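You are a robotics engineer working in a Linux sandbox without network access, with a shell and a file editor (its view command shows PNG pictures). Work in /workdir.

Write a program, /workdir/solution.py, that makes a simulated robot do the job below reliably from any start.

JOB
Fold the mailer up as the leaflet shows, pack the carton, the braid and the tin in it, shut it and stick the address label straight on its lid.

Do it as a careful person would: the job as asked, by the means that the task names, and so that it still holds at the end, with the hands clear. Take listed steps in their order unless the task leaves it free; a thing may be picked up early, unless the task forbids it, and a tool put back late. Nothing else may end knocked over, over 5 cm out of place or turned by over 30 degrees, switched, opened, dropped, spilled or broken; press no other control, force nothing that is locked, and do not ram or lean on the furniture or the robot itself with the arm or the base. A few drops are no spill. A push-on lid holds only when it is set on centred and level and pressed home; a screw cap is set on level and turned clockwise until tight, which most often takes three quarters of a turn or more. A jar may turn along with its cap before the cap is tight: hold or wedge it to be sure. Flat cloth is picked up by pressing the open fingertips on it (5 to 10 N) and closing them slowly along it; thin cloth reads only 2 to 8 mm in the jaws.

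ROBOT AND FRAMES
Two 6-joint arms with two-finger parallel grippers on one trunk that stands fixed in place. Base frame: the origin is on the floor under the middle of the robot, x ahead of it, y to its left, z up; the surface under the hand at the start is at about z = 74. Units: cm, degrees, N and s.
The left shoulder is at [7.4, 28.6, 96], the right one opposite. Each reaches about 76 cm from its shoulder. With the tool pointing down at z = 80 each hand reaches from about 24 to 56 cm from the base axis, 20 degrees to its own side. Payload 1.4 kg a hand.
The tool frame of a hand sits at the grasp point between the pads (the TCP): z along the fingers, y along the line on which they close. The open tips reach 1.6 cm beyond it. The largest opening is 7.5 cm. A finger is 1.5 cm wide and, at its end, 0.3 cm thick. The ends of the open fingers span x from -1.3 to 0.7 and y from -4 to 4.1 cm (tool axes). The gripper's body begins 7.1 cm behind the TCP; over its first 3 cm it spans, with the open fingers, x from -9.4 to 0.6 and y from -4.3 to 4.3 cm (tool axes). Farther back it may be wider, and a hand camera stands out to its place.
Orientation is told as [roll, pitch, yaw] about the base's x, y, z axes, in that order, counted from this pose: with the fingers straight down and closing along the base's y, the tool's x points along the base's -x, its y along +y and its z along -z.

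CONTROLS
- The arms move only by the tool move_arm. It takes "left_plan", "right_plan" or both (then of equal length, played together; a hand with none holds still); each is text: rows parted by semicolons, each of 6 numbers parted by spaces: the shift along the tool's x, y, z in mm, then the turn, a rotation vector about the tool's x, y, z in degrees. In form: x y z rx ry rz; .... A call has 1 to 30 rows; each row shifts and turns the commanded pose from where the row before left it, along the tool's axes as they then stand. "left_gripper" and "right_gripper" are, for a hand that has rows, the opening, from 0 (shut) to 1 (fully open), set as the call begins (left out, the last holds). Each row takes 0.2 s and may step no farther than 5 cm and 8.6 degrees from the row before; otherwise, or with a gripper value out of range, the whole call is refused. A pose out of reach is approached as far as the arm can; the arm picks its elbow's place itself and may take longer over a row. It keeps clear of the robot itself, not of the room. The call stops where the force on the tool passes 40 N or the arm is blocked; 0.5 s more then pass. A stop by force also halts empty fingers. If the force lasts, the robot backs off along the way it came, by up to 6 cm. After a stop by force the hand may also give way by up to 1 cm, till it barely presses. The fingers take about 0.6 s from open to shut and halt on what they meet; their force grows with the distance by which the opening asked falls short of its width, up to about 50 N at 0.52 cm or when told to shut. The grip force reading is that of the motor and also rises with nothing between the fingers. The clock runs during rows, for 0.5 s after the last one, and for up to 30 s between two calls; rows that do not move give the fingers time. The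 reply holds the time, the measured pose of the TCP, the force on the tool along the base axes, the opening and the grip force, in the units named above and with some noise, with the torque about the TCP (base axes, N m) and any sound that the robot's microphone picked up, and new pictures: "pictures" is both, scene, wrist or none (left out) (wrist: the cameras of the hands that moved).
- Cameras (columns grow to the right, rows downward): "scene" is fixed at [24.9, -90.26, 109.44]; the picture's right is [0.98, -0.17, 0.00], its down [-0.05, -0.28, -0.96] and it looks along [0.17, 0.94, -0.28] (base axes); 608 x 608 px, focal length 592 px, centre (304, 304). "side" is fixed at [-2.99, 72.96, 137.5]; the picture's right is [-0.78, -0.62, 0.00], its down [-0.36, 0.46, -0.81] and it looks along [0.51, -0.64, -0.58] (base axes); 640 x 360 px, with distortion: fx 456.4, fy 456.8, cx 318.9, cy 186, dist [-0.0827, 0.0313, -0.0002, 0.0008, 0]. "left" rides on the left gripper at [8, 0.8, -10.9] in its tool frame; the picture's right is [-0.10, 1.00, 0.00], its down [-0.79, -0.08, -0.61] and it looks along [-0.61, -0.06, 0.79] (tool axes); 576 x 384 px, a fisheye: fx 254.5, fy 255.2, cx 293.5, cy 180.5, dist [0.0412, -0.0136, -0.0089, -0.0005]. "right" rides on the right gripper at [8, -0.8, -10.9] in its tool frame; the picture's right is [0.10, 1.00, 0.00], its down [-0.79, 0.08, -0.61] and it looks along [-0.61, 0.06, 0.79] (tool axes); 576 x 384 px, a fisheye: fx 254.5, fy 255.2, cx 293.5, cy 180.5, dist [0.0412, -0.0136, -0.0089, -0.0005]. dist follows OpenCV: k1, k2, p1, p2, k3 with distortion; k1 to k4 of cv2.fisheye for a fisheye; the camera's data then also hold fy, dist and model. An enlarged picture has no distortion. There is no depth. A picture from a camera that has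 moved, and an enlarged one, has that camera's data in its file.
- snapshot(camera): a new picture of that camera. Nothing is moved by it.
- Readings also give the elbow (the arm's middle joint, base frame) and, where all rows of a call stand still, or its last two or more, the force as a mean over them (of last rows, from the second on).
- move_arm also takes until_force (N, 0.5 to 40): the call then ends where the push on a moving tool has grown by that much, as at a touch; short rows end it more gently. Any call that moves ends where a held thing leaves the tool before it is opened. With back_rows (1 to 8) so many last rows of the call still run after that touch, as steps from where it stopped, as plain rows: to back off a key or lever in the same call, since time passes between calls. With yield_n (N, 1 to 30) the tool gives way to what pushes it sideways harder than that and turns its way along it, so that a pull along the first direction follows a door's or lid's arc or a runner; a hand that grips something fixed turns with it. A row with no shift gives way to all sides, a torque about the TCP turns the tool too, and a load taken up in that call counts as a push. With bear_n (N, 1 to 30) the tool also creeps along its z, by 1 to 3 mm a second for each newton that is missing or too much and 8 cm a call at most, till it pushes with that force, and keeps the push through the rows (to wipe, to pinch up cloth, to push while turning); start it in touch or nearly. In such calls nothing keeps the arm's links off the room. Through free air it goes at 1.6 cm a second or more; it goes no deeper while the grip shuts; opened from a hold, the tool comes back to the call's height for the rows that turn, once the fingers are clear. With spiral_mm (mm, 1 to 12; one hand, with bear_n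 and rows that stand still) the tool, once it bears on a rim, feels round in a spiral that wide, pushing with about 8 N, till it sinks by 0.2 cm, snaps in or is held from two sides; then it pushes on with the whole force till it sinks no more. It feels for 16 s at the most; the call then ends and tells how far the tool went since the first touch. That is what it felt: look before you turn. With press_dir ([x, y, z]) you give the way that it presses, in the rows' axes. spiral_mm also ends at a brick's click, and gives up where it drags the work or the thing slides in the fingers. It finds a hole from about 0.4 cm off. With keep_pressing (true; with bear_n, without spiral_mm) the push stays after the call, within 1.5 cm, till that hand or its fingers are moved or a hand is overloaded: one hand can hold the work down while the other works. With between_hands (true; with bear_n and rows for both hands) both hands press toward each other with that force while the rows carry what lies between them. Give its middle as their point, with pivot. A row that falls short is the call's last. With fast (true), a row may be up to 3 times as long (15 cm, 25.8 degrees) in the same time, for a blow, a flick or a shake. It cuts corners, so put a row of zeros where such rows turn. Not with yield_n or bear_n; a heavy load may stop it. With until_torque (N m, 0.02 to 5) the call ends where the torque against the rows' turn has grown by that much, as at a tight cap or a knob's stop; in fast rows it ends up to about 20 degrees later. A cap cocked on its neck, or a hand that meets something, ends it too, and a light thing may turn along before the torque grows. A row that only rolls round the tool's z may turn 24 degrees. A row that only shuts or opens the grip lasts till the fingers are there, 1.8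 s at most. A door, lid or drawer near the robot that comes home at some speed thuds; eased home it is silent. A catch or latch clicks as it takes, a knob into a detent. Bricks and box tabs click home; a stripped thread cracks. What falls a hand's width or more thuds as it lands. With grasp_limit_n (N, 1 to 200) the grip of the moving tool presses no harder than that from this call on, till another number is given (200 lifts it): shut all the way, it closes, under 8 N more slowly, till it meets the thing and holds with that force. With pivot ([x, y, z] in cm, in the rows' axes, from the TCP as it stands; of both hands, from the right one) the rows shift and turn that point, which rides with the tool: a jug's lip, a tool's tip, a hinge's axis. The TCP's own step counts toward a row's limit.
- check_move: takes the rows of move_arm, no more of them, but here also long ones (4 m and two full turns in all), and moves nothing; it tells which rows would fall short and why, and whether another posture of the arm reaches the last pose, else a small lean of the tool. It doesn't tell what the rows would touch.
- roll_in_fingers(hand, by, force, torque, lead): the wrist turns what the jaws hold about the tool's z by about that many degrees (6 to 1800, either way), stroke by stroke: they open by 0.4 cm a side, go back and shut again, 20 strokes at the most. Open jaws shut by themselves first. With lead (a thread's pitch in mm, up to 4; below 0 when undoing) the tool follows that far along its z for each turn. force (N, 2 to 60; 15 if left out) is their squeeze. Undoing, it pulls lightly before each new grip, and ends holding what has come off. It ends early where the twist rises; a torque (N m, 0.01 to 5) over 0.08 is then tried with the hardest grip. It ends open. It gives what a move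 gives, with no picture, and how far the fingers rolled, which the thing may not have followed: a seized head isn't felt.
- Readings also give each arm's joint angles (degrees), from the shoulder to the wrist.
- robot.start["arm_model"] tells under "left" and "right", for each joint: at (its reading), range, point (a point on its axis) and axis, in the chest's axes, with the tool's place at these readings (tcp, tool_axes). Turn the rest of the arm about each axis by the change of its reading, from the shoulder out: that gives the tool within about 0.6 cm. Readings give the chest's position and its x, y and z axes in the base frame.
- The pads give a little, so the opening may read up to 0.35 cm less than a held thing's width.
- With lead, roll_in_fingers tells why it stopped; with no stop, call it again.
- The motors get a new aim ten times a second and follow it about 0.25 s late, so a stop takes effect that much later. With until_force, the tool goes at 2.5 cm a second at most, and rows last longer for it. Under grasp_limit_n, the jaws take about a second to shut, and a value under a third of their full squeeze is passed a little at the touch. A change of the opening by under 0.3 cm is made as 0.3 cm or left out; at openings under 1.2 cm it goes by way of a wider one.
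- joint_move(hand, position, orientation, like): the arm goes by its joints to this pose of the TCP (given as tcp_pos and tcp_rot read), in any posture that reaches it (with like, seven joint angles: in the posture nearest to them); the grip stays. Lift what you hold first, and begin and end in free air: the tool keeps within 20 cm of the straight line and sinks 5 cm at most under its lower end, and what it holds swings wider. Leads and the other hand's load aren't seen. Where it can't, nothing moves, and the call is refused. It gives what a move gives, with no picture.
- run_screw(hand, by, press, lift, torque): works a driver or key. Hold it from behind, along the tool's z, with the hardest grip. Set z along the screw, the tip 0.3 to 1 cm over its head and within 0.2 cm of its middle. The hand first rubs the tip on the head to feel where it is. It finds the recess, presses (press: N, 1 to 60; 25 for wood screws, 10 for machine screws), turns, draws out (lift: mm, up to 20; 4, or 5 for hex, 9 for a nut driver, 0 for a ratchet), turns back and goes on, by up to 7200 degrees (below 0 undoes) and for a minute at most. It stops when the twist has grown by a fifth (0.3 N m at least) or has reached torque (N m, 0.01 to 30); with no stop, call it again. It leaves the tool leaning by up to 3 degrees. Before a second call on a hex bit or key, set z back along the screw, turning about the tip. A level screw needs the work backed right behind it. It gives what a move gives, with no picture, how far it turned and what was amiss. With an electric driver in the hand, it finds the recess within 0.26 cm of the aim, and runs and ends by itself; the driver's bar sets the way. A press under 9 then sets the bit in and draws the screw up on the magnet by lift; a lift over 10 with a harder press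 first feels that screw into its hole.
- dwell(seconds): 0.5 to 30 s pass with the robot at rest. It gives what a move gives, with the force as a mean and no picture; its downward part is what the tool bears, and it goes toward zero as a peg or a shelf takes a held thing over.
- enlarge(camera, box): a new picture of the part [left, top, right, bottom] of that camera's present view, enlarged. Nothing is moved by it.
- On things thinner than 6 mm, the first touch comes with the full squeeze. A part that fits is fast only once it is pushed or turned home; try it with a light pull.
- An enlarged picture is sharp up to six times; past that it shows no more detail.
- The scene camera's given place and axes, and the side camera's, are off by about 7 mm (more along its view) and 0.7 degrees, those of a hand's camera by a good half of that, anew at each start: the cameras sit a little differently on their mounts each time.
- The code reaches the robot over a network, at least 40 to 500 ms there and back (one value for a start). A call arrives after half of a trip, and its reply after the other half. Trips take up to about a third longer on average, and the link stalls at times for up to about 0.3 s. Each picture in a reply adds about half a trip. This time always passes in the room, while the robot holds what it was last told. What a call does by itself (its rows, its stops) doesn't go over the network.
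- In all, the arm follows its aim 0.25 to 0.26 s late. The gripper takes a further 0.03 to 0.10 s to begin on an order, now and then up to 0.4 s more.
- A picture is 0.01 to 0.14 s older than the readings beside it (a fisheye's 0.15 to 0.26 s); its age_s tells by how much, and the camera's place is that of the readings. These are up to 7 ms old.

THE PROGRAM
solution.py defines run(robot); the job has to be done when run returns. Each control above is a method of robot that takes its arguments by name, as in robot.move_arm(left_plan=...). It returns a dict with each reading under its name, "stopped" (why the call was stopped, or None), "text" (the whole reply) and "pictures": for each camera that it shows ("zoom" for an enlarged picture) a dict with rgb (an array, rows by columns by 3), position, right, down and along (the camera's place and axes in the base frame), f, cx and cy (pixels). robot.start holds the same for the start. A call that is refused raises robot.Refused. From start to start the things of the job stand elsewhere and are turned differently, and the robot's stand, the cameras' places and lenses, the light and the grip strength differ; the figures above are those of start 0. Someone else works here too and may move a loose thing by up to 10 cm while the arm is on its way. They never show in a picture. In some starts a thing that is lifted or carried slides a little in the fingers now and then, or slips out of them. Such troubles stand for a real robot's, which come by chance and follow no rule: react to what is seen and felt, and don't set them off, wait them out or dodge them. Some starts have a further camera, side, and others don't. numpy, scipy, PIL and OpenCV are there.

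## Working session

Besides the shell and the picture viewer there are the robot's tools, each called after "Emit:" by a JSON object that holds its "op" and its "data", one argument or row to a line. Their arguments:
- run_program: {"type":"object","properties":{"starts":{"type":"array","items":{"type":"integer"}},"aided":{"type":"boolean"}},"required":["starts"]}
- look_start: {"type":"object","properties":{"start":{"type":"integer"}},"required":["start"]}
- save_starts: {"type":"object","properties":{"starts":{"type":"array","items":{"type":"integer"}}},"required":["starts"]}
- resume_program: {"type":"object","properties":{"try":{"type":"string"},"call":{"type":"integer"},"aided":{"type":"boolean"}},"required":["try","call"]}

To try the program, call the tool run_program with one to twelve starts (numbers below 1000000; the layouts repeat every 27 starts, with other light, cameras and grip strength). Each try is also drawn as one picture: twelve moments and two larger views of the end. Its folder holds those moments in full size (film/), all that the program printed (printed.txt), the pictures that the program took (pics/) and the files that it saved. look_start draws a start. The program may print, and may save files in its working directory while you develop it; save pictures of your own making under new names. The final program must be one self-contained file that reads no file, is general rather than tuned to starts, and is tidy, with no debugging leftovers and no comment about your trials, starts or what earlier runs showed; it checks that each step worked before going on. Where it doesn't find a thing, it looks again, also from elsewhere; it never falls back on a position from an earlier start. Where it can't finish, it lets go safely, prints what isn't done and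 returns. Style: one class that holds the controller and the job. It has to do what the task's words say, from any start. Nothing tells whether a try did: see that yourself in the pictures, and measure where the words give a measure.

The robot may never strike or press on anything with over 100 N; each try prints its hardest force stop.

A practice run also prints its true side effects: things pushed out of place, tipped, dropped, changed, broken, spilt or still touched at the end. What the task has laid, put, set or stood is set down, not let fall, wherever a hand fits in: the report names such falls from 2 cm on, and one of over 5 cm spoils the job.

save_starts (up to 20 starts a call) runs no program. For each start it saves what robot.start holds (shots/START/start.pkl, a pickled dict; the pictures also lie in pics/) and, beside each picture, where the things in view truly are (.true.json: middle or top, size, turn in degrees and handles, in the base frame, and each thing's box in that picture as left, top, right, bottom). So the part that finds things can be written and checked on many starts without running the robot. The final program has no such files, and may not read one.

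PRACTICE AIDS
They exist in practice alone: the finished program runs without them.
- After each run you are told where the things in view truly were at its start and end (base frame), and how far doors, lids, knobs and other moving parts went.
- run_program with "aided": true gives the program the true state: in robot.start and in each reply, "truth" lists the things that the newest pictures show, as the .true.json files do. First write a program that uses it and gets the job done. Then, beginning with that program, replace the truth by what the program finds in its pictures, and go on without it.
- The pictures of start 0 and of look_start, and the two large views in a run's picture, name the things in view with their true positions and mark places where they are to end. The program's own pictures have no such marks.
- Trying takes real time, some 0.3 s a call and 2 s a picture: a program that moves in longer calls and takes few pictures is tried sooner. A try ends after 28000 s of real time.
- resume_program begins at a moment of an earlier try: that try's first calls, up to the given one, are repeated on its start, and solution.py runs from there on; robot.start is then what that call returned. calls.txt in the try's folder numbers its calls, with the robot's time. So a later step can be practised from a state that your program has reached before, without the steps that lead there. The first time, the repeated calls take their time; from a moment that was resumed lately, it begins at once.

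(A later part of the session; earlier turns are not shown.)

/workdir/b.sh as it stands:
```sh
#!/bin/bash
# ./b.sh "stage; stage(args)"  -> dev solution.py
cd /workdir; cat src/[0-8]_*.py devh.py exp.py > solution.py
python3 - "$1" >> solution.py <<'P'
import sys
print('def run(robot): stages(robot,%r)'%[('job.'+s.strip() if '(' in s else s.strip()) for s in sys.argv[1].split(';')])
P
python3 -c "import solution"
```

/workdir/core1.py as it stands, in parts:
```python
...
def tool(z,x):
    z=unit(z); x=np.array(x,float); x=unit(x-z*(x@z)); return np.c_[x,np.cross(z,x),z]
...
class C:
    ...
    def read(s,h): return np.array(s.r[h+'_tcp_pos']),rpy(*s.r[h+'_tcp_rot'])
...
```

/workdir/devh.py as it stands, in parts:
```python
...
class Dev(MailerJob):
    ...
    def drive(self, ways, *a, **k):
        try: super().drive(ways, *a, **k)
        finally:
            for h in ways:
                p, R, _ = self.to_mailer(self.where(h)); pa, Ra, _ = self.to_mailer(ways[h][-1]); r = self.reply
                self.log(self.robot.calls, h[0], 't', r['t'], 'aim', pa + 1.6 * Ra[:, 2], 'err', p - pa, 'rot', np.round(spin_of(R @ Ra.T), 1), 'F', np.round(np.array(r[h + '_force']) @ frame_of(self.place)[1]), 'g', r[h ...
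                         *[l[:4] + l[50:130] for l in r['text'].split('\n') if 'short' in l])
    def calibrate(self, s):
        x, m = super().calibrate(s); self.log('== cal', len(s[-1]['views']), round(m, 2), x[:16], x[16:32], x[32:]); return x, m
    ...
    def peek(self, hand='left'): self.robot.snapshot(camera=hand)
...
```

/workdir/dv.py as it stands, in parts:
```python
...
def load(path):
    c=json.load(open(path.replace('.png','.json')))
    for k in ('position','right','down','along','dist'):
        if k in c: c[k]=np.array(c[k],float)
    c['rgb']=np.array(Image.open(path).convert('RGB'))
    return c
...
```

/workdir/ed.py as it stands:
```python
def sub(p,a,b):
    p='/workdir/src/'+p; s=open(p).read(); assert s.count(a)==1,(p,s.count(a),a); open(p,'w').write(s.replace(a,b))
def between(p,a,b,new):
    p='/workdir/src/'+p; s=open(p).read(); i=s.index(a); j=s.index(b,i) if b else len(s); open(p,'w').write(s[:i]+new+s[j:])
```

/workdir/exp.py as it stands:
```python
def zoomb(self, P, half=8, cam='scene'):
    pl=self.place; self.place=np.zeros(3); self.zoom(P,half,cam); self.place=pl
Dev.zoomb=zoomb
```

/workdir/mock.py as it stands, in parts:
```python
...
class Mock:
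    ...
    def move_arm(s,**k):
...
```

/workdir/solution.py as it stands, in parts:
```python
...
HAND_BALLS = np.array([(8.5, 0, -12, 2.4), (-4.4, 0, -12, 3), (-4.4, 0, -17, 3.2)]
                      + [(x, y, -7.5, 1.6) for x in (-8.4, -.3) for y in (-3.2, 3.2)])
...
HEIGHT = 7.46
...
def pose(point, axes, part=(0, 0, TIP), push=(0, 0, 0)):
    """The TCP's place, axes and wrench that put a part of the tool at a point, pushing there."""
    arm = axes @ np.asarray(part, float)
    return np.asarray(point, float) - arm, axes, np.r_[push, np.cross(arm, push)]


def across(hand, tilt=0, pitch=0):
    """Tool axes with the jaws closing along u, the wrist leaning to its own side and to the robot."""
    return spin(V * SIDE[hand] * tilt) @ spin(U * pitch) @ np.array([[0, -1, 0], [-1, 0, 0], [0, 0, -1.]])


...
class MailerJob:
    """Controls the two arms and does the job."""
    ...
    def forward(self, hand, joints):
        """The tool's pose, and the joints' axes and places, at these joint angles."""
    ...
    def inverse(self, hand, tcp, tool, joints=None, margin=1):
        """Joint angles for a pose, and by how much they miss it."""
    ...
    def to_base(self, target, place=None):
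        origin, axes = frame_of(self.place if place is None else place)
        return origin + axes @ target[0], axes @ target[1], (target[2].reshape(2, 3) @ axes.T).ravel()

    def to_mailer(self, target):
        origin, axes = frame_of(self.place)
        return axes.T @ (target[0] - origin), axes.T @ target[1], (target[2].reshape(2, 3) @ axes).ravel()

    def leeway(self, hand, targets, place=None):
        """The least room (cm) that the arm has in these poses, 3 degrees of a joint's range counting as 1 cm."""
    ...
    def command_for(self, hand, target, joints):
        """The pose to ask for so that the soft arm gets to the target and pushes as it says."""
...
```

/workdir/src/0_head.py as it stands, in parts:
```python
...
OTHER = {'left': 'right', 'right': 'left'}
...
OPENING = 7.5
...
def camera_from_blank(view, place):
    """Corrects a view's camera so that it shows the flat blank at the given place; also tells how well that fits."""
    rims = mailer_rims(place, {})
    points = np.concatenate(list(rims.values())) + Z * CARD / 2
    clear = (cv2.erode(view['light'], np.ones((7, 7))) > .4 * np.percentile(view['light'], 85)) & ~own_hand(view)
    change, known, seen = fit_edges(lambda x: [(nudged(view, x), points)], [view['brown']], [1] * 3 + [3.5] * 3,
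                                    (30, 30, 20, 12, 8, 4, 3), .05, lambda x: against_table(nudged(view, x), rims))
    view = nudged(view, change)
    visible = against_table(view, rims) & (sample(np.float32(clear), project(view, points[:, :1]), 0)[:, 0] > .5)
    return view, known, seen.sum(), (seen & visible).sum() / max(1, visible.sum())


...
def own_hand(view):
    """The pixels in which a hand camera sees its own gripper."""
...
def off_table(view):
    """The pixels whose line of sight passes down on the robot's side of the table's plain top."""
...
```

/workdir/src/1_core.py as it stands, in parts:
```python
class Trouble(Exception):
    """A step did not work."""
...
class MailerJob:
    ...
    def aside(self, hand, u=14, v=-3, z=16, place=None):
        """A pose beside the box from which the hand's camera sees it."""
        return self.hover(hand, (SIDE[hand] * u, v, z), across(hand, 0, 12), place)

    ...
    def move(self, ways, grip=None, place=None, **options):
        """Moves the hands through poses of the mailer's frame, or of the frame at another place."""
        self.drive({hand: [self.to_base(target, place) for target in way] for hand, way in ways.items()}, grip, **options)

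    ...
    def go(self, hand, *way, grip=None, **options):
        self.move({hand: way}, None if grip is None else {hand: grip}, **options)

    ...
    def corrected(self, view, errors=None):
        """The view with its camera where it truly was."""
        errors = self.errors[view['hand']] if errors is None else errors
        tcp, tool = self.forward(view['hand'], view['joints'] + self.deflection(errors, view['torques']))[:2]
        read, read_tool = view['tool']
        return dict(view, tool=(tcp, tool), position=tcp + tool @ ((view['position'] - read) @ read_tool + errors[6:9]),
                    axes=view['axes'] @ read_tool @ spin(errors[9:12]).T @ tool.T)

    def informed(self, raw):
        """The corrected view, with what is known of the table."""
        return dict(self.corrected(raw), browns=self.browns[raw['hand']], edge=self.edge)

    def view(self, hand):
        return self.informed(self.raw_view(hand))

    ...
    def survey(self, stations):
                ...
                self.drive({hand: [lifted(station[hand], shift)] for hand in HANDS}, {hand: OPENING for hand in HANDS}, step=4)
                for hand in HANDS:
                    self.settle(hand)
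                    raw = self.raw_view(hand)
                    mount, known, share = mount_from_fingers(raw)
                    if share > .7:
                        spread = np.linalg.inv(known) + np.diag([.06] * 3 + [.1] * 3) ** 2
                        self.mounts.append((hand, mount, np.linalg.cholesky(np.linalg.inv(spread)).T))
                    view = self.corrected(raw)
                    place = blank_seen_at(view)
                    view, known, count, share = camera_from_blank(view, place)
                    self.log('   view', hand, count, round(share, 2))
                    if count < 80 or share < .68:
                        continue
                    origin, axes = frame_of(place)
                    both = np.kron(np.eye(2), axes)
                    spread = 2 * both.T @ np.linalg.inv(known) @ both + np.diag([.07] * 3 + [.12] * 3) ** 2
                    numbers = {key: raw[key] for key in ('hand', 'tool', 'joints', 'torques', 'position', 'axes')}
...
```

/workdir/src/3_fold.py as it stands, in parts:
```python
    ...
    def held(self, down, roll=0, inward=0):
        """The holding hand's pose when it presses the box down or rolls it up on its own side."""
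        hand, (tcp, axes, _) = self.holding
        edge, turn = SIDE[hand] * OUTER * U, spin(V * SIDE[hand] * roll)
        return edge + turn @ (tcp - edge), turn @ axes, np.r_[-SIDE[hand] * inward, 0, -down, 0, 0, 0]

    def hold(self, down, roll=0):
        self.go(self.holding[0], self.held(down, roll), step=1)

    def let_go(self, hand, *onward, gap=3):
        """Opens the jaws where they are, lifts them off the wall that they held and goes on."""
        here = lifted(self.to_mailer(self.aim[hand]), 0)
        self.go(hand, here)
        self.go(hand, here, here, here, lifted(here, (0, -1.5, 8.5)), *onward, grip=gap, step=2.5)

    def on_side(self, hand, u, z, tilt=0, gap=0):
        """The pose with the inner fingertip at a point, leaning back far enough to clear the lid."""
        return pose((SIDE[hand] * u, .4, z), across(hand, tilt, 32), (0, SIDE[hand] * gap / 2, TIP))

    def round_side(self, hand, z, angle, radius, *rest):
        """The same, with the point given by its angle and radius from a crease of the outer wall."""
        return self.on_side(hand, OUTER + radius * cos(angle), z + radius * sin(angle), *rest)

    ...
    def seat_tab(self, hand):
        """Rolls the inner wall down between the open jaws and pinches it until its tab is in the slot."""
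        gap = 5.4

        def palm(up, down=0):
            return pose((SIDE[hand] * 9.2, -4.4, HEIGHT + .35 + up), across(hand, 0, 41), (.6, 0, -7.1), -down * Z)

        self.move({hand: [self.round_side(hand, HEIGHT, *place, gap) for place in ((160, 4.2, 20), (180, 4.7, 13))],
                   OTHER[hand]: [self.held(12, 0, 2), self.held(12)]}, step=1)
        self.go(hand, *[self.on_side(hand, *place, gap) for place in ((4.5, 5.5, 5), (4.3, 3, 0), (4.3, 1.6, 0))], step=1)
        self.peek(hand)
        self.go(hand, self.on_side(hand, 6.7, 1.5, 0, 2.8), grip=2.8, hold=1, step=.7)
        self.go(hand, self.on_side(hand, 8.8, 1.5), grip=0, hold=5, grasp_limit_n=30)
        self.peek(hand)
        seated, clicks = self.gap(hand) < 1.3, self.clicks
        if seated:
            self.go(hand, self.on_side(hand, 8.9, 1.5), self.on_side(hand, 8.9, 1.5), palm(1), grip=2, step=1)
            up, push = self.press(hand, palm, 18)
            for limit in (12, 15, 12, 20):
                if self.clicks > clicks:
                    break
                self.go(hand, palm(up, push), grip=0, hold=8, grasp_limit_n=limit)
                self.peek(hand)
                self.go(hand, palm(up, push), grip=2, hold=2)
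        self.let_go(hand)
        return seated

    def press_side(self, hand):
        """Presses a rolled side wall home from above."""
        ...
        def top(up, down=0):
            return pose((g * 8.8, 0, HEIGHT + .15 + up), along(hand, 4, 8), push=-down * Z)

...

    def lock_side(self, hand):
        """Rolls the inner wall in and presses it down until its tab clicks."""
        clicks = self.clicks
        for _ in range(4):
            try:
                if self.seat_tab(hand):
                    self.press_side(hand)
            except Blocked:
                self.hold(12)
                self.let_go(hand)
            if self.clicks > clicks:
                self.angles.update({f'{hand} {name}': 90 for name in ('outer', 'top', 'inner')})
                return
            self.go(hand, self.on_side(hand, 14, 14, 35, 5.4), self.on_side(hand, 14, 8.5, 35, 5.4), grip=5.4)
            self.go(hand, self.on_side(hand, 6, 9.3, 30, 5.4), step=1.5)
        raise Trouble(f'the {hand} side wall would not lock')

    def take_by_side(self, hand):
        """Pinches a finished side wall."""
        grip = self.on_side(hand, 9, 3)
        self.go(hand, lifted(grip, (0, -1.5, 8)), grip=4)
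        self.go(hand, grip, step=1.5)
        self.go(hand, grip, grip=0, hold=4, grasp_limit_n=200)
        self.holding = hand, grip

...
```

```bash
cd /workdir && cat > t.py <<'E'
from ed import *
sub('0_head.py',"    clear = (cv2.erode(view['light'], np.ones((7, 7))) > .4 * np.percentile(view['light'], 85)) & ~own_hand(view)\n",
"    clear = cv2.erode(view['light'], np.ones((7, 7))) > .4 * np.percentile(view['light'], 85)\n    clear &= ~(own_hand(view) | off_table(view))\n")
sub('1_core.py',"browns=self.browns[raw['hand']], edge","browns=self.browns.get(raw['hand']), edge")
sub('1_core.py',"                    view = self.corrected(raw)\n                    place = blank","                    view = self.informed(raw)\n                    place = blank")
E
python3 t.py; awk '/== job.roll_side/,0' runs/077_start27/log.txt | cut -c1-175 | head -48; cat show.py | head -30
```

```text
== job.roll_side('right') from call 157 real 448
158 r t 281.6 aim [26.   0.4  8. ] err [0.07 0.02 0.04] rot [-0.1 -0.2 -0.1] F [-1. -0.  2.] g 0.0 37.2  
158 l t 281.6 aim [-9.4   3.37  3.69] err [ 0.11  0.12 -0.04] rot [-0.   0.4 -0.3] F [2. 2. 0.] g 0.21 50.0  
159 r t 283.6 aim [22.4  0.4  2.6] err [ 0.52  0.23 -0.18] rot [ 0.2 -1.  -0.6] F [3. 0. 1.] g 0.0 37.9  
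160 r t 285.1 aim [21.94  0.4   3.14] err [ 0.34  0.17 -0.3 ] rot [ 0.2 -0.9 -0.4] F [ 4.  1. -3.] g 0.0 37.3  
160 l t 285.1 aim [-8.89  3.37  3.67] err [-0.49 -0.19 -0.33] rot [0.5 0.2 1.3] F [-1. -1. 13.] g 0.21 49.7  
161 r t 286.9 aim [18.52  0.4   9.19] err [ 0.22  0.1  -0.16] rot [ 0.2 -0.4 -0.3] F [ 2.  2. -4.] g 0.0 37.5  
   T 162 bw=84.5 fw=86.8 lbe=90.7 lfe=94.5 riw=10.6 row=32.1 rwt=11.3 [[39.1, 7.5, 74.2], -86.0, 0]
163 r t 288.0 aim [19.63  0.4   8.07] err [0.09 0.09 0.03] rot [ 0.1  0.3 -0.1] F [ 0.  4. -1.] g 5.4 0.1  
164 r t 290.2 aim [12.09  0.4   8.94] err [0.25 0.05 0.01] rot [-0.1 -0.5  0.1] F [ 2. -3.  0.] g 5.4 0.0  
165 r t 292.0 aim [8.9  0.4  8.61] err [ 0.49  0.09 -0.01] rot [ 0.3 -0.4 -0.4] F [ 6. -4.  2.] g 5.38 0.1  
165 l t 292.0 aim [-8.89  3.37  3.67] err [-0.17 -0.02 -0.29] rot [ 0.6 -0.2  1.1] F [-3. -2. 12.] g 0.21 50.5  
   T 166 lbe=91.5 lfe=94.5 rbe=92.9 rfe=95.9 riw=11.8 row=90.6 rwt=30.7 [[39.1, 7.4, 74.1], -87.0, 0]
== loc 0 [ 39.29   5.97 -90.04] {'lid': -3}
== job.lock_side('right') from call 167 real 482
168 r t 294.9 aim [7.26 0.4  6.85] err [0.02 0.29 0.3 ] rot [ 0.7  0.4 -0.3] F [ 5. -3.  2.] g 5.4 0.1  
168 l t 294.9 aim [-7.92  3.14  3.67] err [-0.36 -0.12 -0.35] rot [0.5 0.3 1.2] F [-0.  0. 12.] g 0.21 50.2  
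169 r t 296.9 aim [7.  0.4 1.6] err [-0.28  0.27  0.27] rot [ 0.7  1.1 -0.2] F [-1.  1.  3.] g 5.4 0.9  
   T 170 bw=84.6 fw=86.8 lbe=91.2 lfe=94.5 rbe=90.8 rfe=93.8 riw=48.7 row=89.9 rwt=94.2 [[39.1, 7.4, 74.1], -87.0, 0]
171 r t 298.2 aim [8.1 0.4 1.5] err [-0.04  0.27  0.06] rot [ 0.4  0.5 -0.5] F [-4.  1.  1.] g 2.83 2.9  
172 r t 300.0 aim [8.8 0.4 1.5] err [0.07 0.19 0.14] rot [ 0.6  0.1 -0.5] F [-3.  2.  1.] g 0.86 31.7  
   T 173 lbe=91.5 lfe=94.5 rbe=89.5 rfe=89.5 riw=110.9 row=90.0 rwt=69.1 [[39.0, 7.4, 74.1], -87.0, 0]
174 r t 301.7 aim [9.2  1.76 2.64] err [-0.17 -0.2  -0.16] rot [-0.8  1.1  0. ] F [-2. -0. -2.] g 1.97 0.2  
175 r t 302.5 aim [9.2  1.76 2.24] err [-0.2  -0.05  0.08] rot [-0.4  1.2 -0. ] F [-0. -0.  2.] g 1.97 0.5  
176 r t 303.3 aim [9.2  1.76 1.94] err [-0.16 -0.02  0.3 ] rot [-0.4  1.   0.2] F [ 3. -5.  7.] g 1.97 0.4  
177 r t 304.9 aim [9.2  1.76 2.16] err [-0.12 -0.13 -0.14] rot [-0.1  0.9  0.2] F [ 1. -4. 22.] g 1.97 0.7  
== press r 18 up 0.52 felt 22 in 3
178 r t 312.7 aim [9.2  1.76 2.16] err [-0.31 -0.11 -0.13] rot [-0.4  1.3  0.9] F [ 3. -1. 22.] g 1.45 12.5  
   T 179 lbe=91.0 lfe=94.5 rbe=92.4 rfe=92.5 riw=104.8 row=90.5 rwt=70.0 [[39.1, 7.4, 74.1], -87.0, 0]
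180 r t 314.9 aim [9.2  1.76 2.16] err [-0.52  0.1   0.24] rot [0.2 1.8 1.3] F [-0. -1.  1.] g 1.97 0.2   righarm can: row 1 (row 1: the arm can't take that pose from this pos
181 l t 315.7 aim [-7.92  3.14  3.67] err [-0.38 -0.11 -0.35] rot [0.6 0.3 1.3] F [-2. -0. 13.] g 0.21 50.9  
182 r t 316.5 aim [8.62 1.86 2.41] err [0.11 0.18 0.  ] rot [ 5.   4.8 -1.2] F [-1. -5. 26.] g 1.91 0.1  
183 r t 318.6 aim [ 8.62  0.36 10.91] err [ 1.85 -1.73 -2.34] rot [-0.2  0.2 -0.1] F [ 1.  1. -4.] g 3.0 0.0  
184 r t 320.6 aim [16.21  0.4   6.95] err [0.14 0.07 0.25] rot [ 0.2 -0.5 -0.2] F [ 1. -1.  3.] g 5.42 0.1  
185 r t 322.4 aim [8.34 0.4  7.95] err [-0.29  0.6   1.01] rot [1.6 0.9 0.5] F [ 4. -5.  9.] g 5.38 0.2  
186 r t 324.1 aim [7.26 0.4  6.85] err [-0.27  0.62  1.32] rot [ 2.2  0.7 -0.1] F [ 6. -8. 19.] g 5.4 0.0  
186 l t 324.1 aim [-7.92  3.14  3.67] err [-0.3  -0.15 -0.38] rot [0.5 0.2 0.9] F [-0.  1. 11.] g 0.21 49.9  
187 r t 325.4 aim [7.  0.4 1.6] err [0.44 1.1  6.11] rot [4.2 3.  0. ] F [ 4. -4. 10.] g 5.42 0.7 stopped in row 4 (right hand): the force on the tool passed  
188 l t 326.8 aim [-7.92  3.14  3.67] err [-0.31 -0.11 -0.4 ] rot [0.7 0.1 0.9] F [-0.  4.  8.] g 0.21 50.1  
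189 r t 327.6 aim [7.37 1.6  7.78] err [0.   0.01 0.  ] rot [ 0.1 -0.1 -0.1] F [ 3. -5. 10.] g 5.42 0.2  
190 r t 330.9 aim [ 7.37  0.1  16.28] err [-0.1  -0.33 -0.9 ] rot [-1.7  0.6  0.7] F [-0.  1. -3.] g 3.11 0.1  
191 r t 332.9 aim [16.21  0.4   6.95] err [-0.09 -0.05  0.22] rot [-0.6  0.3 -0.7] F [-0.  0.  3.] g 5.42 0.1  
192 r t 334.8 aim [8.34 0.4  7.95] err [-0.42  0.42  1.01] rot [1.2 1.5 0.2] F [ 4. -5. 11.] g 5.38 0.1  
193 r t 336.4 aim [7.26 0.4  6.85] err [-0.45  0.48  1.33] rot [ 1.3  1.8 -0.3] F [ 7. -8. 20.] g 5.4 0.0  
193 l t 336.4 aim [-7.92  3.14  3.67] err [-0.74 -0.14 -0.41] rot [0.8 0.4 2.2] F [-1.  3.  8.] g 0.21 49.5  
194 r t 337.7 aim [7.  0.4 1.6] err [0.22 0.34 5.41] rot [1.6 4.4 0. ] F [-1.  1. -0.] g 5.42 0.8 stopped in row 4 (right hand): the force on the tool passed  
195 l t 339.1 aim [-7.92  3.14  3.67] err [-0.73 -0.16 -0.43] rot [0.5 0.5 2.1] F [-3.  0. 12.] g 0.21 49.7  
196 r t 339.9 aim [7.12 0.77 7.04] err [-0.11 -0.09 -0.04] rot [ 0.  -0.   0.1] F [ 2. -2.  1.] g 5.42 0.2  
#!/usr/bin/env python3
"""show.py [run] cols size idx...  : montage of the last run's pictures"""
import sys,glob,os
from dv import *
a=sys.argv[1:]
run=sorted(glob.glob('runs/*'))[-1]
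if a and a[0].startswith('r'): run=glob.glob('runs/%03d_*'%int(a.pop(0)[1:]))[0]
f=[x for x in sorted(glob.glob(run+'/pics/*.png')) if not os.path.basename(x).startswith('000')]
cols=int(a[0]); size=float(a[1]); 
if len(a)>2:
    g=[]
    for s in a[2:]:
        g+= f[slice(*[int(t) if t else None for t in s.split(':')])] if ':' in s else [f[int(s)]]
    f=g
ims=[]
for x in f:
    im=np.array(Image.open(x).convert('RGB')); im=(255*(im/255.)**0.8).astype(np.uint8); k=size*576/max(im.shape[:2]) 
    im=cv2.resize(im,None,fx=k,fy=k,interpolation=cv2.INTER_AREA); cv2.putText(im,os.path.basename(x)[:-4],(3,14),0,.45,(0,255,255)); ims.append(im)
montage(ims,cols,'v/m.png')
```

```bash
cd /workdir && grep -n "^180 \|^183 " runs/077_start27/log.txt | cut -c100-400; sed -n 176,184p runs/077_start27/calls.txt; grep -c . runs/077_start27/printed.txt; python3 - <<'E'
import pickle,numpy as np
from solution import *
np.set_printoptions(precision=1,suppress=True,linewidth=200)
import glob
f=sorted(glob.glob('runs/077_start27/ck_*'),key=lambda f:int(f.split('_')[-3]))[-1]
d=pickle.load(open(f,'rb')); j=MailerJob.__new__(MailerJob); j.__dict__.update(d['state']); print(f,j.place)
print(j.arms['right']['range'].T)
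for up,down in ((1,0),(.5,0),(.5,11.4)):
    t=j.to_base(pose((9.2, -4.4, HEIGHT + .35 + up), across('right', 0, 41), (.6, 0, -7.1), -down * Z))
    q,m=j.inverse('right',*t[:2]); (tcp,tool),_=j.command_for('right',t,q); q2,m2=j.inverse('right',tcp,tool,q,0); print(q,m,q2,m2,tcp, j.leeway('right',[j.to_mailer(t)]))
    print(' hand balls', (tcp + HAND_BALLS[:, :3] @ tool.T)[:3], j.forward('right',q2)[3][3:5])
E
python3 show.py r77 3 .7 -5: >/dev/null; ls runs | tail -4
```

```text
1.97 0.2   righarm can: row 1 (row 1: the arm can't take that pose from this posture; short by 
4.] g 3.0 0.0  
176 303.3 s move_arm
177 304.9 s move_arm
178 312.7 s move_arm
179 312.8 s snapshot
180 314.9 s move_arm
181 315.7 s move_arm
182 316.5 s move_arm
183 318.6 s move_arm
184 320.6 s move_arm
0
runs/077_start27/ck_8_293.2_0.pkl [ 39.3   6.  -90. ]
[[-148.  -88.    2.  -88.    2. -118.]
 [ 173.  118.  175.   88.  178.  118.]]
[ 45.4  33.5 117.3  -2.1 117.9  37.5] 0.0024843738757090827 [ 47.7  33.  117.1  -5.1 116.2  38.1] 0.0002566557991124329 [39.5 -0.5 78.6] 6.425210614066577
 hand balls [[25.2 -1.4 81.7]
 [34.7 -1.5 90.4]
 [31.3 -1.9 94.1]] [[28.7 -5.  99.9]
 [33.8  0.5 96.1]]
[ 45.4  34.3 117.4  -3.1 117.9  37.5] 0.003845746089968542 [ 47.7  33.9 117.3  -6.1 116.2  38.1] 0.00025652828282600855 [39.5 -0.5 78.1] 5.925210614066577
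 hand balls [[25.2 -1.4 81.2]
 [34.7 -1.5 89.9]
 [31.3 -1.9 93.6]] [[28.7 -5.  99.4]
 [33.8  0.5 95.6]]
[ 45.4  34.3 117.4  -3.1 117.9  37.5] 0.003845746089968542 [ 47.7  35.1 118.5  -3.7 115.4  38. ] 0.00015787632160833983 [37.9 -1.9 76.2] 5.925210614066577
 hand balls [[23.8 -2.7 80.3]
 [33.9 -2.3 88.3]
 [30.8 -2.5 92.2]] [[28.5 -5.3 98.3]
 [33.3  0.  93.9]]
077_start113
077_start27
077_start55
077_start85
```

```bash
cd /workdir && python3 - <<'E'
s=open('/workdir/devh.py').read()
s=s.replace("*[l[:4] + l[50:130] for l in r['text'].split('\\n') if 'short' in l])","*[l[:400] + str(r[h + '_joint angles']) for l in r['text'].split('\\n') if 'short' in l])")
open('/workdir/devh.py','w').write(s)
E
grep -n "short" devh.py | cut -c1-50; for r in 85 113; do grep -A3 "== press . 18" runs/077_start$r/log.txt | cut -c1-150| head -8; done; grep -B3 -A3 "short\|stopped" runs/077_start85/log.txt | cut -c1-220;  python3 show.py r77 3 .7 -5:
```

```text
25:                         *[l[:400] + str(r[h + 
== press r 18 up 0.66 felt 20 in 3
164 r t 295.7 aim [9.2  1.76 2.3 ] err [-0.34 -0.15 -0.19] rot [0.3 1.  0.7] F [ 3. -3. 21.] g 1.27 8.5  
   T 165 lbe=92.5 lfe=93.9 rbe=91.4 rfe=91.4 riw=108.4 row=90.4 rwt=69.2 [[39.9, 3.6, 74.1], -89.0, 0]
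166 r t 298.2 aim [9.2  1.76 2.3 ] err [-0.42  0.09  0.18] rot [1.1 1.  0.8] F [ 2. -1.  0.] g 2.01 0.0   righarm can: row 1 (row 1: the arm can't tak
--
== press r 18 up 0.45 felt 17 in 4
183 r t 325.8 aim [9.2  1.76 2.09] err [ 0.18 -0.09  0.06] rot [0.4 0.8 0.3] F [ 3. -1. 19.] g 1.65 8.1  
   T 184 lbe=92.4 lfe=93.9 rbe=90.4 rfe=90.8 riw=110.0 row=90.4 rwt=68.9 [[39.8, 3.4, 74.1], -89.0, 0]
== press r 18 up 0.72 felt 20 in 3
158 r t 279.0 aim [9.2  1.76 2.36] err [-0.16 -0.26 -0.33] rot [-0.8  0.4  1.2] F [ 5. -3. 20.] g 1.32 7.1  
   T 159 lbe=91.4 lfe=95.1 rbe=90.8 rfe=90.8 riw=110.0 row=90.4 rwt=68.9 [[40.3, 3.2, 74.1], -90.0, 0]
160 r t 280.6 aim [9.2  1.76 2.36] err [-0.36 -0.21 -0.28] rot [-0.4  1.   1.1] F [-0.  1. 15.] g 2.0 0.1  
--
== press l 18 up 0.80 felt 20 in 2
204 l t 351.9 aim [-9.2   1.76  2.44] err [ 0.03 -0.32 -0.36] rot [-0.3 -0.1 -0.6] F [-2. -1. 22.] g 1.4 7.6  
   T 205 lbe=90.8 lfe=90.8 liw=110.0 low=90.4 lwt=68.9 rbe=89.5 rfe=89.5 riw=89.5 row=89.8 rwt=90.9 [[39.3, -9.7, 74.1], -91.0, 0]
== press r 18 up 0.66 felt 20 in 3
164 r t 295.7 aim [9.2  1.76 2.3 ] err [-0.34 -0.15 -0.19] rot [0.3 1.  0.7] F [ 3. -3. 21.] g 1.27 8.5  
   T 165 lbe=92.5 lfe=93.9 rbe=91.4 rfe=91.4 riw=108.4 row=90.4 rwt=69.2 [[39.9, 3.6, 74.1], -89.0, 0]
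166 r t 298.2 aim [9.2  1.76 2.3 ] err [-0.42  0.09  0.18] rot [1.1 1.  0.8] F [ 2. -1.  0.] g 2.01 0.0   righarm can: row 1 (row 1: the arm can't take that pose from this posture; short by 
167 l t 299.0 aim [-7.95  2.79  3.67] err [-0.25 -0.09 -0.44] rot [0.6 0.1 1.3] F [-0.  0. 11.] g 0.21 53.1  
168 r t 299.9 aim [8.74 1.87 2.5 ] err [-0.18  0.3   0.12] rot [ 5.4  4.3 -0.4] F [ 3. -6. 27.] g 2.03 0.7  
169 r t 302.1 aim [ 8.74  0.37 11.  ] err [ 1.46 -1.75 -2.29] rot [-0.4 -0.1  0.4] F [ 1.  2. -2.] g 3.02 0.0  
--
== press r 18 up 0.45 felt 17 in 4
183 r t 325.8 aim [9.2  1.76 2.09] err [ 0.18 -0.09  0.06] rot [0.4 0.8 0.3] F [ 3. -1. 19.] g 1.65 8.1  
   T 184 lbe=92.4 lfe=93.9 rbe=90.4 rfe=90.8 riw=110.0 row=90.4 rwt=68.9 [[39.8, 3.4, 74.1], -89.0, 0]
185 r t 328.2 aim [9.2  1.76 2.09] err [-0.09  0.21  0.35] rot [1.4 1.5 0.4] F [1. 0. 1.] g 2.01 0.0   righarm can: row 1 (row 1: the arm can't take that pose from this posture; short by 
186 l t 329.0 aim [-7.95  2.79  3.67] err [-0.12 -0.12 -0.45] rot [ 0.6 -0.   1. ] F [ 0. -0. 11.] g 0.21 52.8  
187 r t 329.8 aim [9.07 2.   2.46] err [-0.28  0.2   0.11] rot [ 5.5  4.5 -0.3] F [-0. -2. 18.] g 1.99 0.0  click
188 r t 332.1 aim [ 9.07  0.5  10.96] err [ 1.48 -1.95 -1.98] rot [-0.3 -0.   0.4] F [-1.  1. -3.] g 2.98 0.2  
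```

```bash
cd /workdir && ./b.sh "$(cut -d';' -f1-10 stages1.txt)"
```

```text
(no output)
```

Emit:
{"op": "resume_program", "data": {
  "try": "077_start27",
  "call": 167,
  "aided": true
}}

```text
start 27: the program ran to its end; ended at 337 s after 28 calls; force stops 0; side effects: parcel left back ear is still touched; picture: runs/078_start27/film.png
truly, at the start (base frame, cm): mailer middle [38.9, 1.0, 74.1], turned -22.0 degrees; carton middle [37.7, -37.2, 75.2], turned -42.0 degrees; mailer inside top [39.0, 1.4, 74.3], turned -22.0 degrees; braid middle [43.5, -31.4, 75.2], turned -49.0 degrees; tin middle [49.3, -25.4, 75.2], turned -37.0 degrees; address label middle [40.3, 43.1, 81.5], turned -97.0 degrees; mailer left back ear middle [31.6, 13.2, 74.1], turned to 0.0 degrees (shut 90.0, open 0.0); mailer left outer wall middle [26.8, 5.8, 74.1], turned to -0.0 degrees (shut 90.0, open 0.0); mailer left wall top middle [23.1, 7.3, 74.1], turned to -0.0 degrees (shut 90.0, open 0.0); mailer back wall middle [42.1, 9.2, 74.1], turned to -0.0 degrees (shut 90.0, open 0.0); mailer left lid wing middle [35.1, 21.2, 74.1], turned to 0.0 degrees (shut 90.0, open 0.0); mailer left inner wall middle [19.5, 8.7, 74.1], turned to -0.0 degrees (shut 90.0, open 0.0); order tray middle [43.5, -31.4, 74.6], turned -45.0 degrees; mailer left front ear middle [25.2, -2.8, 74.1], turned to -0.0 degrees (shut 90.0, open 0.0); mailer lid middle [45.3, 17.3, 74.1], turned to -0.0 degrees (shut 90.0, open 0.0); mailer front wall middle [35.6, -7.1, 74.1], turned to 0.0 degrees (shut 90.0, open 0.0)
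truly, at the end (base frame, cm): mailer middle [39.1, 7.4, 74.3], turned -87.0 degrees; carton middle [37.7, -37.2, 75.2], turned -42.0 degrees; mailer inside top [39.5, 7.4, 74.4], turned -87.0 degrees; braid middle [43.5, -31.4, 75.2], turned -49.0 degrees; tin middle [49.3, -25.4, 75.2], turned -37.0 degrees; address label middle [40.3, 43.1, 81.5], turned -97.0 degrees; mailer left back ear middle [41.8, 16.5, 77.8], turned to 91.2 degrees (shut 90.0, open 0.0); mailer left front ear middle [35.8, 16.1, 77.9], turned to 94.5 degrees (shut 90.0, open 0.0); mailer left outer wall middle [38.4, 20.4, 74.3], turned to 0.4 degrees (shut 90.0, open 0.0); mailer right wall top middle [39.7, -1.6, 81.6], turned to 89.2 degrees (shut 90.0, open 0.0); mailer left lid wing middle [44.8, 18.6, 86.3], turned to 0.2 degrees (shut 90.0, open 0.0); mailer right lid wing middle [45.9, -3.2, 86.3], turned to 0.1 degrees (shut 90.0, open 0.0); mailer left wall top middle [38.2, 24.4, 74.3], turned to 0.0 degrees (shut 90.0, open 0.0); mailer back wall middle [44.6, 7.7, 77.8], turned to 86.3 degrees (shut 90.0, open 0.0); mailer right front ear middle [36.7, -1.7, 77.9], turned to 89.4 degrees (shut 90.0, open 0.0); mailer right outer wall middle [39.7, -1.9, 77.9], turned to 89.6 degrees (shut 90.0, open 0.0)
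truly, parts that move: mailer left back ear turns from 90 (shut) to 0 (open) degrees: 0 at the start, 0 to 172 on the way, 91.2 at the end; mailer left outer wall turns from 90 (shut) to 0 (open) degrees: -0 at the start, -0 to 6.9 on the way, 0.4 at the end; mailer left wall top turns from 90 (shut) to 0 (open) degrees: -0 at the start, -0 to -0 on the way, 0 at the end; mailer back wall turns from 90 (shut) to 0 (open) degrees: -0 at the start, -0 to 86.3 on the way, 86.3 at the end; mailer left lid wing turns from 90 (shut) to 0 (open) degrees: 0 at the start, 0 to 0.2 on the way, 0.2 at the end; mailer left inner wall turns from 90 (shut) to 0 (open) degrees: -0 at the start, -0 to -0 on the way, 0 at the end; mailer left front ear turns from 90 (shut) to 0 (open) degrees: -0 at the start, -35.2 to 172 on the way, 94.5 at the end; mailer lid turns from 90 (shut) to 0 (open) degrees: -0 at the start, -0 to -0 on the way, 0 at the end
```

```bash
cd /workdir && python3 sm.py; grep -m2 -B3 "short" $(ls -d runs/* | tail -1)/log.txt | cut -c1-650
```

```text
# 078_start27 lock_r@167:94,69,69,74,click,89 END 195 real 114
```

```bash
cd /workdir && cat > solution.py <<'E'
def run(robot):
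    z='0 0 0 0 0 0'
    print(robot.start['right_tcp_pos'],robot.start['right_force'])
    r=robot.move_arm(right_plan=';'.join([z]*3), right_gripper=2/7.5); print(r['text'])
    r=robot.move_arm(right_plan=';'.join([z]*3)); print(r['text'])
E
```

```text
(no output)
```

Emit:
{"op": "resume_program", "data": {
  "try": "077_start27",
  "call": 179
}}

```text
start 27: the program ran to its end; ended at 316 s after 2 calls; force stops 0; side effects: parcel left back ear is still touched; parcel right inner is still touched; picture: runs/079_start27/film.png
truly, at the start (base frame, cm): mailer middle [38.9, 1.0, 74.1], turned -22.0 degrees; carton middle [37.7, -37.2, 75.2], turned -42.0 degrees; mailer inside top [39.0, 1.4, 74.3], turned -22.0 degrees; braid middle [43.5, -31.4, 75.2], turned -49.0 degrees; tin middle [49.3, -25.4, 75.2], turned -37.0 degrees; address label middle [40.3, 43.1, 81.5], turned -97.0 degrees; mailer left back ear middle [31.6, 13.2, 74.1], turned to 0.0 degrees (shut 90.0, open 0.0); mailer left outer wall middle [26.8, 5.8, 74.1], turned to -0.0 degrees (shut 90.0, open 0.0); mailer left wall top middle [23.1, 7.3, 74.1], turned to -0.0 degrees (shut 90.0, open 0.0); mailer back wall middle [42.1, 9.2, 74.1], turned to -0.0 degrees (shut 90.0, open 0.0); mailer left lid wing middle [35.1, 21.2, 74.1], turned to 0.0 degrees (shut 90.0, open 0.0); mailer left inner wall middle [19.5, 8.7, 74.1], turned to -0.0 degrees (shut 90.0, open 0.0); order tray middle [43.5, -31.4, 74.6], turned -45.0 degrees; mailer left front ear middle [25.2, -2.8, 74.1], turned to -0.0 degrees (shut 90.0, open 0.0); mailer lid middle [45.3, 17.3, 74.1], turned to -0.0 degrees (shut 90.0, open 0.0); mailer front wall middle [35.6, -7.1, 74.1], turned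 to 0.0 degrees (shut 90.0, open 0.0)
truly, at the end (base frame, cm): mailer middle [39.1, 7.4, 74.1], turned -87.0 degrees; carton middle [37.7, -37.2, 75.2], turned -42.0 degrees; braid middle [43.5, -31.4, 75.2], turned -49.0 degrees; tin middle [49.3, -25.4, 75.2], turned -37.0 degrees; address label middle [40.3, 43.1, 81.5], turned -97.0 degrees; mailer right outer wall middle [39.6, -2.0, 77.8], turned to 89.4 degrees (shut 90.0, open 0.0); mailer right inner wall middle [39.6, -0.8, 78.2], turned to 99.8 degrees (shut 90.0, open 0.0); mailer left back ear middle [41.8, 16.5, 77.8], turned to 91.1 degrees (shut 90.0, open 0.0); mailer right back ear middle [42.8, -1.4, 77.8], turned to 89.4 degrees (shut 90.0, open 0.0); mailer right front ear middle [36.5, -1.8, 77.8], turned to 89.4 degrees (shut 90.0, open 0.0); mailer right wall top middle [39.6, -1.7, 81.6], turned to 71.4 degrees (shut 90.0, open 0.0); mailer left front ear middle [35.6, 16.0, 77.8], turned to 94.5 degrees (shut 90.0, open 0.0); mailer left outer wall middle [38.4, 20.4, 74.2], turned to 0.4 degrees (shut 90.0, open 0.0); mailer left lid wing middle [44.8, 18.6, 86.3], turned to 0.2 degrees (shut 90.0, open 0.0); mailer left wall top middle [38.2, 24.3, 74.2], turned to 0.0 degrees (shut 90.0, open 0.0); mailer back wall middle [44.6, 7.7, 77.8], turned to 84.7 degrees (shut 90.0, open 0.0)
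truly, parts that move: mailer left back ear turns from 90 (shut) to 0 (open) degrees: 0 at the start, 0 to 91.5 on the way, 91.1 at the end; mailer left outer wall turns from 90 (shut) to 0 (open) degrees: -0 at the start, -0 to 0.4 on the way, 0.4 at the end; mailer left wall top turns from 90 (shut) to 0 (open) degrees: -0 at the start, -0 to -0 on the way, 0 at the end; mailer back wall turns from 90 (shut) to 0 (open) degrees: -0 at the start, -0 to 84.7 on the way, 84.7 at the end; mailer left lid wing turns from 90 (shut) to 0 (open) degrees: 0 at the start, 0 to 0.2 on the way, 0.2 at the end; mailer left inner wall turns from 90 (shut) to 0 (open) degrees: -0 at the start, -0 to -0 on the way, -0 at the end; mailer left front ear turns from 90 (shut) to 0 (open) degrees: -0 at the start, -0 to 94.5 on the way, 94.5 at the end; mailer lid turns from 90 (shut) to 0 (open) degrees: -0 at the start, -0 to -0 on the way, -0 at the end
[39.39, -0.08, 78.06] [-1.8, -2.7, 21.2]
t: 314.9
left_tcp_pos: [40.51, 16.83, 77.48]
left_tcp_rot: [2.7, -42.1, 1.8]
left_force: [-0.7, 1.4, 12.3]
left_mean force: [-1.43, 0.81, 12.83]
left_torque: [-0.25, -0.37, 0.08]
left_finger_gap: 0.21
left_grasp_force: 49.8
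left_joint angles: [28.0, 23.6, 0.0, 138.6, -19.2, 111.9, 23.4]
left_elbow: [17.1, 24.12, 120.19]
right_tcp_pos: [39.61, 0.08, 78.47]
right_tcp_rot: [7.8, -42.6, -1.1]
right_force: [-0.5, 0.5, -0.8]
right_mean force: [-0.54, -0.11, 0.17]
right_torque: [-0.05, 0.01, 0.03]
right_finger_gap: 1.97
right_grasp_force: 0.1
right_joint angles: [47.5, 33.2, 0.0, 117.9, -7.9, 114.4, 37.3]
right_elbow: [17.12, -17.89, 118.1]
right hand out of reach, approached as far as the arm can: row 1 (row 1: the arm can't take that pose from this posture; short by 0.0 cm and 6.0 degrees)
right joints allow a turn about the tool's z of: [80.0, -160.0]
chest position: [-0.03, -0.02, 96.0]
chest axes: [[1.0, 0.0, 0.0003], [0.0, 1.0, 0.0], [-0.0003, 0.0, 1.0]]
t: 316.1
left_tcp_pos: [40.51, 16.83, 77.48]
left_tcp_rot: [2.7, -42.1, 1.8]
left_force: [-0.4, 1.9, 13.0]
left_mean force: [-0.85, 1.17, 12.64]
left_torque: [-0.23, -0.38, 0.09]
left_finger_gap: 0.21
left_grasp_force: 50.3
left_joint angles: [28.0, 23.6, 0.0, 138.6, -19.2, 111.9, 23.4]
left_elbow: [17.1, 24.12, 120.19]
right_tcp_pos: [39.61, 0.09, 78.47]
right_tcp_rot: [7.8, -42.6, -1.1]
right_force: [-1.1, -0.2, 0.9]
right_mean force: [-0.74, 0.3, 0.12]
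right_torque: [-0.05, 0.02, 0.04]
right_finger_gap: 1.97
right_grasp_force: 0.4
right_joint angles: [47.5, 33.2, 0.0, 117.9, -7.9, 114.4, 37.3]
right_elbow: [17.12, -17.89, 118.1]
right joints allow a turn about the tool's z of: [80.0, -160.0]
chest position: [-0.03, -0.02, 96.0]
chest axes: [[1.0, 0.0, 0.0002], [0.0, 1.0, 0.0], [-0.0002, 0.0, 1.0]]
```

```bash
cd /workdir && grep -v "^left\|chest" $(ls -d runs/* | tail -1)/printed.txt | cut -c1-600
```

```text
[39.39, -0.08, 78.06] [-1.8, -2.7, 21.2]
t: 314.9
right_tcp_pos: [39.61, 0.08, 78.47]
right_tcp_rot: [7.8, -42.6, -1.1]
right_force: [-0.5, 0.5, -0.8]
right_mean force: [-0.54, -0.11, 0.17]
right_torque: [-0.05, 0.01, 0.03]
right_finger_gap: 1.97
right_grasp_force: 0.1
right_joint angles: [47.5, 33.2, 0.0, 117.9, -7.9, 114.4, 37.3]
right_elbow: [17.12, -17.89, 118.1]
right hand out of reach, approached as far as the arm can: row 1 (row 1: the arm can't take that pose from this posture; short by 0.0 cm and 6.0 degrees)
right joints allow a turn about the tool's z of: [80.0, -160.0]
t: 316.1
right_tcp_pos: [39.61, 0.09, 78.47]
right_tcp_rot: [7.8, -42.6, -1.1]
right_force: [-1.1, -0.2, 0.9]
right_mean force: [-0.74, 0.3, 0.12]
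right_torque: [-0.05, 0.02, 0.04]
right_finger_gap: 1.97
right_grasp_force: 0.4
right_joint angles: [47.5, 33.2, 0.0, 117.9, -7.9, 114.4, 37.3]
right_elbow: [17.12, -17.89, 118.1]
right joints allow a turn about the tool's z of: [80.0, -160.0]
```

```bash
cd /workdir; cat > mm.py <<'E'
import sys,cv2,numpy as np
ims=[cv2.imread(f) for f in sys.argv[3:]]; cols=int(sys.argv[1]); w=int(sys.argv[2])
ims=[cv2.resize((255*(i/255.)**.8).astype(np.uint8),(w,int(w*i.shape[0]/i.shape[1])),interpolation=cv2.INTER_AREA) for i in ims]
for i,f in zip(ims,sys.argv[3:]): cv2.putText(i,f.split('/')[-1][:-4],(3,14),0,.45,(0,255,255))
h=max(i.shape[0] for i in ims); ims=[np.pad(i,((0,h-i.shape[0]),(0,0),(0,0))) for i in ims]
while len(ims)%cols: ims.append(ims[0]*0)
cv2.imwrite('v/m.png',np.vstack([np.hstack(ims[k:k+cols]) for k in range(0,len(ims),cols)]))
E
P=runs/077_start27; ls $P/film | tr '\n' ' '; python3 mm.py 2 560 $P/pics/243_zoom.png $P/film/11_*.png
```

```text
00_0s.png 01_17s.png 02_44s.png 03_62s.png 04_80s.png 05_105s.png 06_126s.png 07_166s.png 08_209s.png 09_249s.png 10_313s.png 11_363s.png 
```

View /workdir/v/m.png

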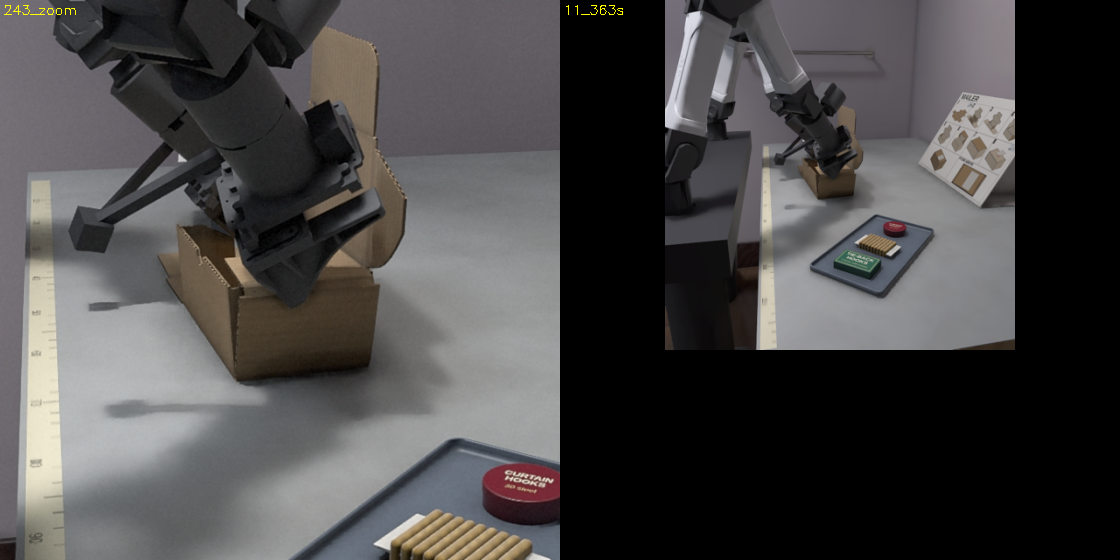

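```bash
cd /workdir && cat > t.py <<'E'
from ed import *
sub('3_fold.py','''        self.move({hand: [self.round_side(hand, HEIGHT, *place, gap) for place in ((160, 4.2, 20), (180, 4.7, 13))],
                   OTHER[hand]: [self.held(12, 0, 2), self.held(12)]}, step=1)
''','''        self.move({hand: [self.on_side(hand, 4.6, 7.5, 13, gap)], OTHER[hand]: [self.held(12)]}, step=1)
''')
sub('3_fold.py','''                self.go(hand, palm(up, push), grip=2, hold=2)
''','''                self.go(hand, palm(up + .1, push), grip=2, hold=2)
''')
between('3_fold.py','    def lock_side(','    def take_by_side(','''    def gather_side(self, hand):
        """Stands a side wall that has sprung back up again, with the open jaws round its top."""
        self.go(hand, self.on_side(hand, 17, 14, 45, OPENING), self.on_side(hand, 17, 9, 45, OPENING), grip=OPENING)
        self.move({hand: [self.on_side(hand, 4.4, 9.2, 45, OPENING)], OTHER[hand]: [self.held(12, 0, 4)]}, step=1.5)
        self.go(hand, self.on_side(hand, 5.1, 8.5, 35, 5.4), grip=5.4, step=.5)

    def lock_side(self, hand):
        """Rolls the inner wall in and presses it down until its tab clicks."""
        clicks = self.clicks
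        self.move({hand: [self.on_side(hand, 5.4, 8.9, 20, 5.4)], OTHER[hand]: [self.held(12, 0, 2)]}, step=1)
        for attempt in range(5):
            try:
                if attempt:
                    self.gather_side(hand)
                if self.seat_tab(hand):
                    self.press_side(hand)
            except Blocked:
                self.hold(12)
                self.let_go(hand)
            if self.clicks > clicks:
                self.angles.update({f'{hand} {name}': 90 for name in ('outer', 'top', 'inner')})
                return
        raise Trouble(f'the {hand} side wall would not lock')

''')
E
python3 t.py
cat > exp.py <<'E'
def xfail(job, hand):
    job.move({hand: [job.on_side(hand, 5.4, 8.9, 20, 5.4), job.on_side(hand, 4.6, 7.5, 13, 5.4)]}, step=1)
    job.go(hand, *[job.on_side(hand, *place, 5.4) for place in ((4.5, 5.5, 5), (4.3, 3, 0), (4.3, 1.6, 0))], step=1)
    job.go(hand, job.on_side(hand, 6.7, 1.5, 0, 2.8), grip=2.8, hold=1, step=.7)
    job.let_go(hand, gap=5); job.go(hand, job.aside(hand)); job.peek(hand)
    job.gather_side(hand); job.peek(hand)
    job.seat_tab(hand); job.press_side(hand); job.peek(hand)
E
./b.sh "$(cut -d';' -f1-9 stages1.txt); x=xfail(job,'right')"; sed -i 's/job\.x=xfail/xfail/' solution.py; tail -1 solution.py | cut -c200-
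```

```text
ht')", 'raise_back_wall', "job.roll_side('right')", "xfail(job,'right')"])
```

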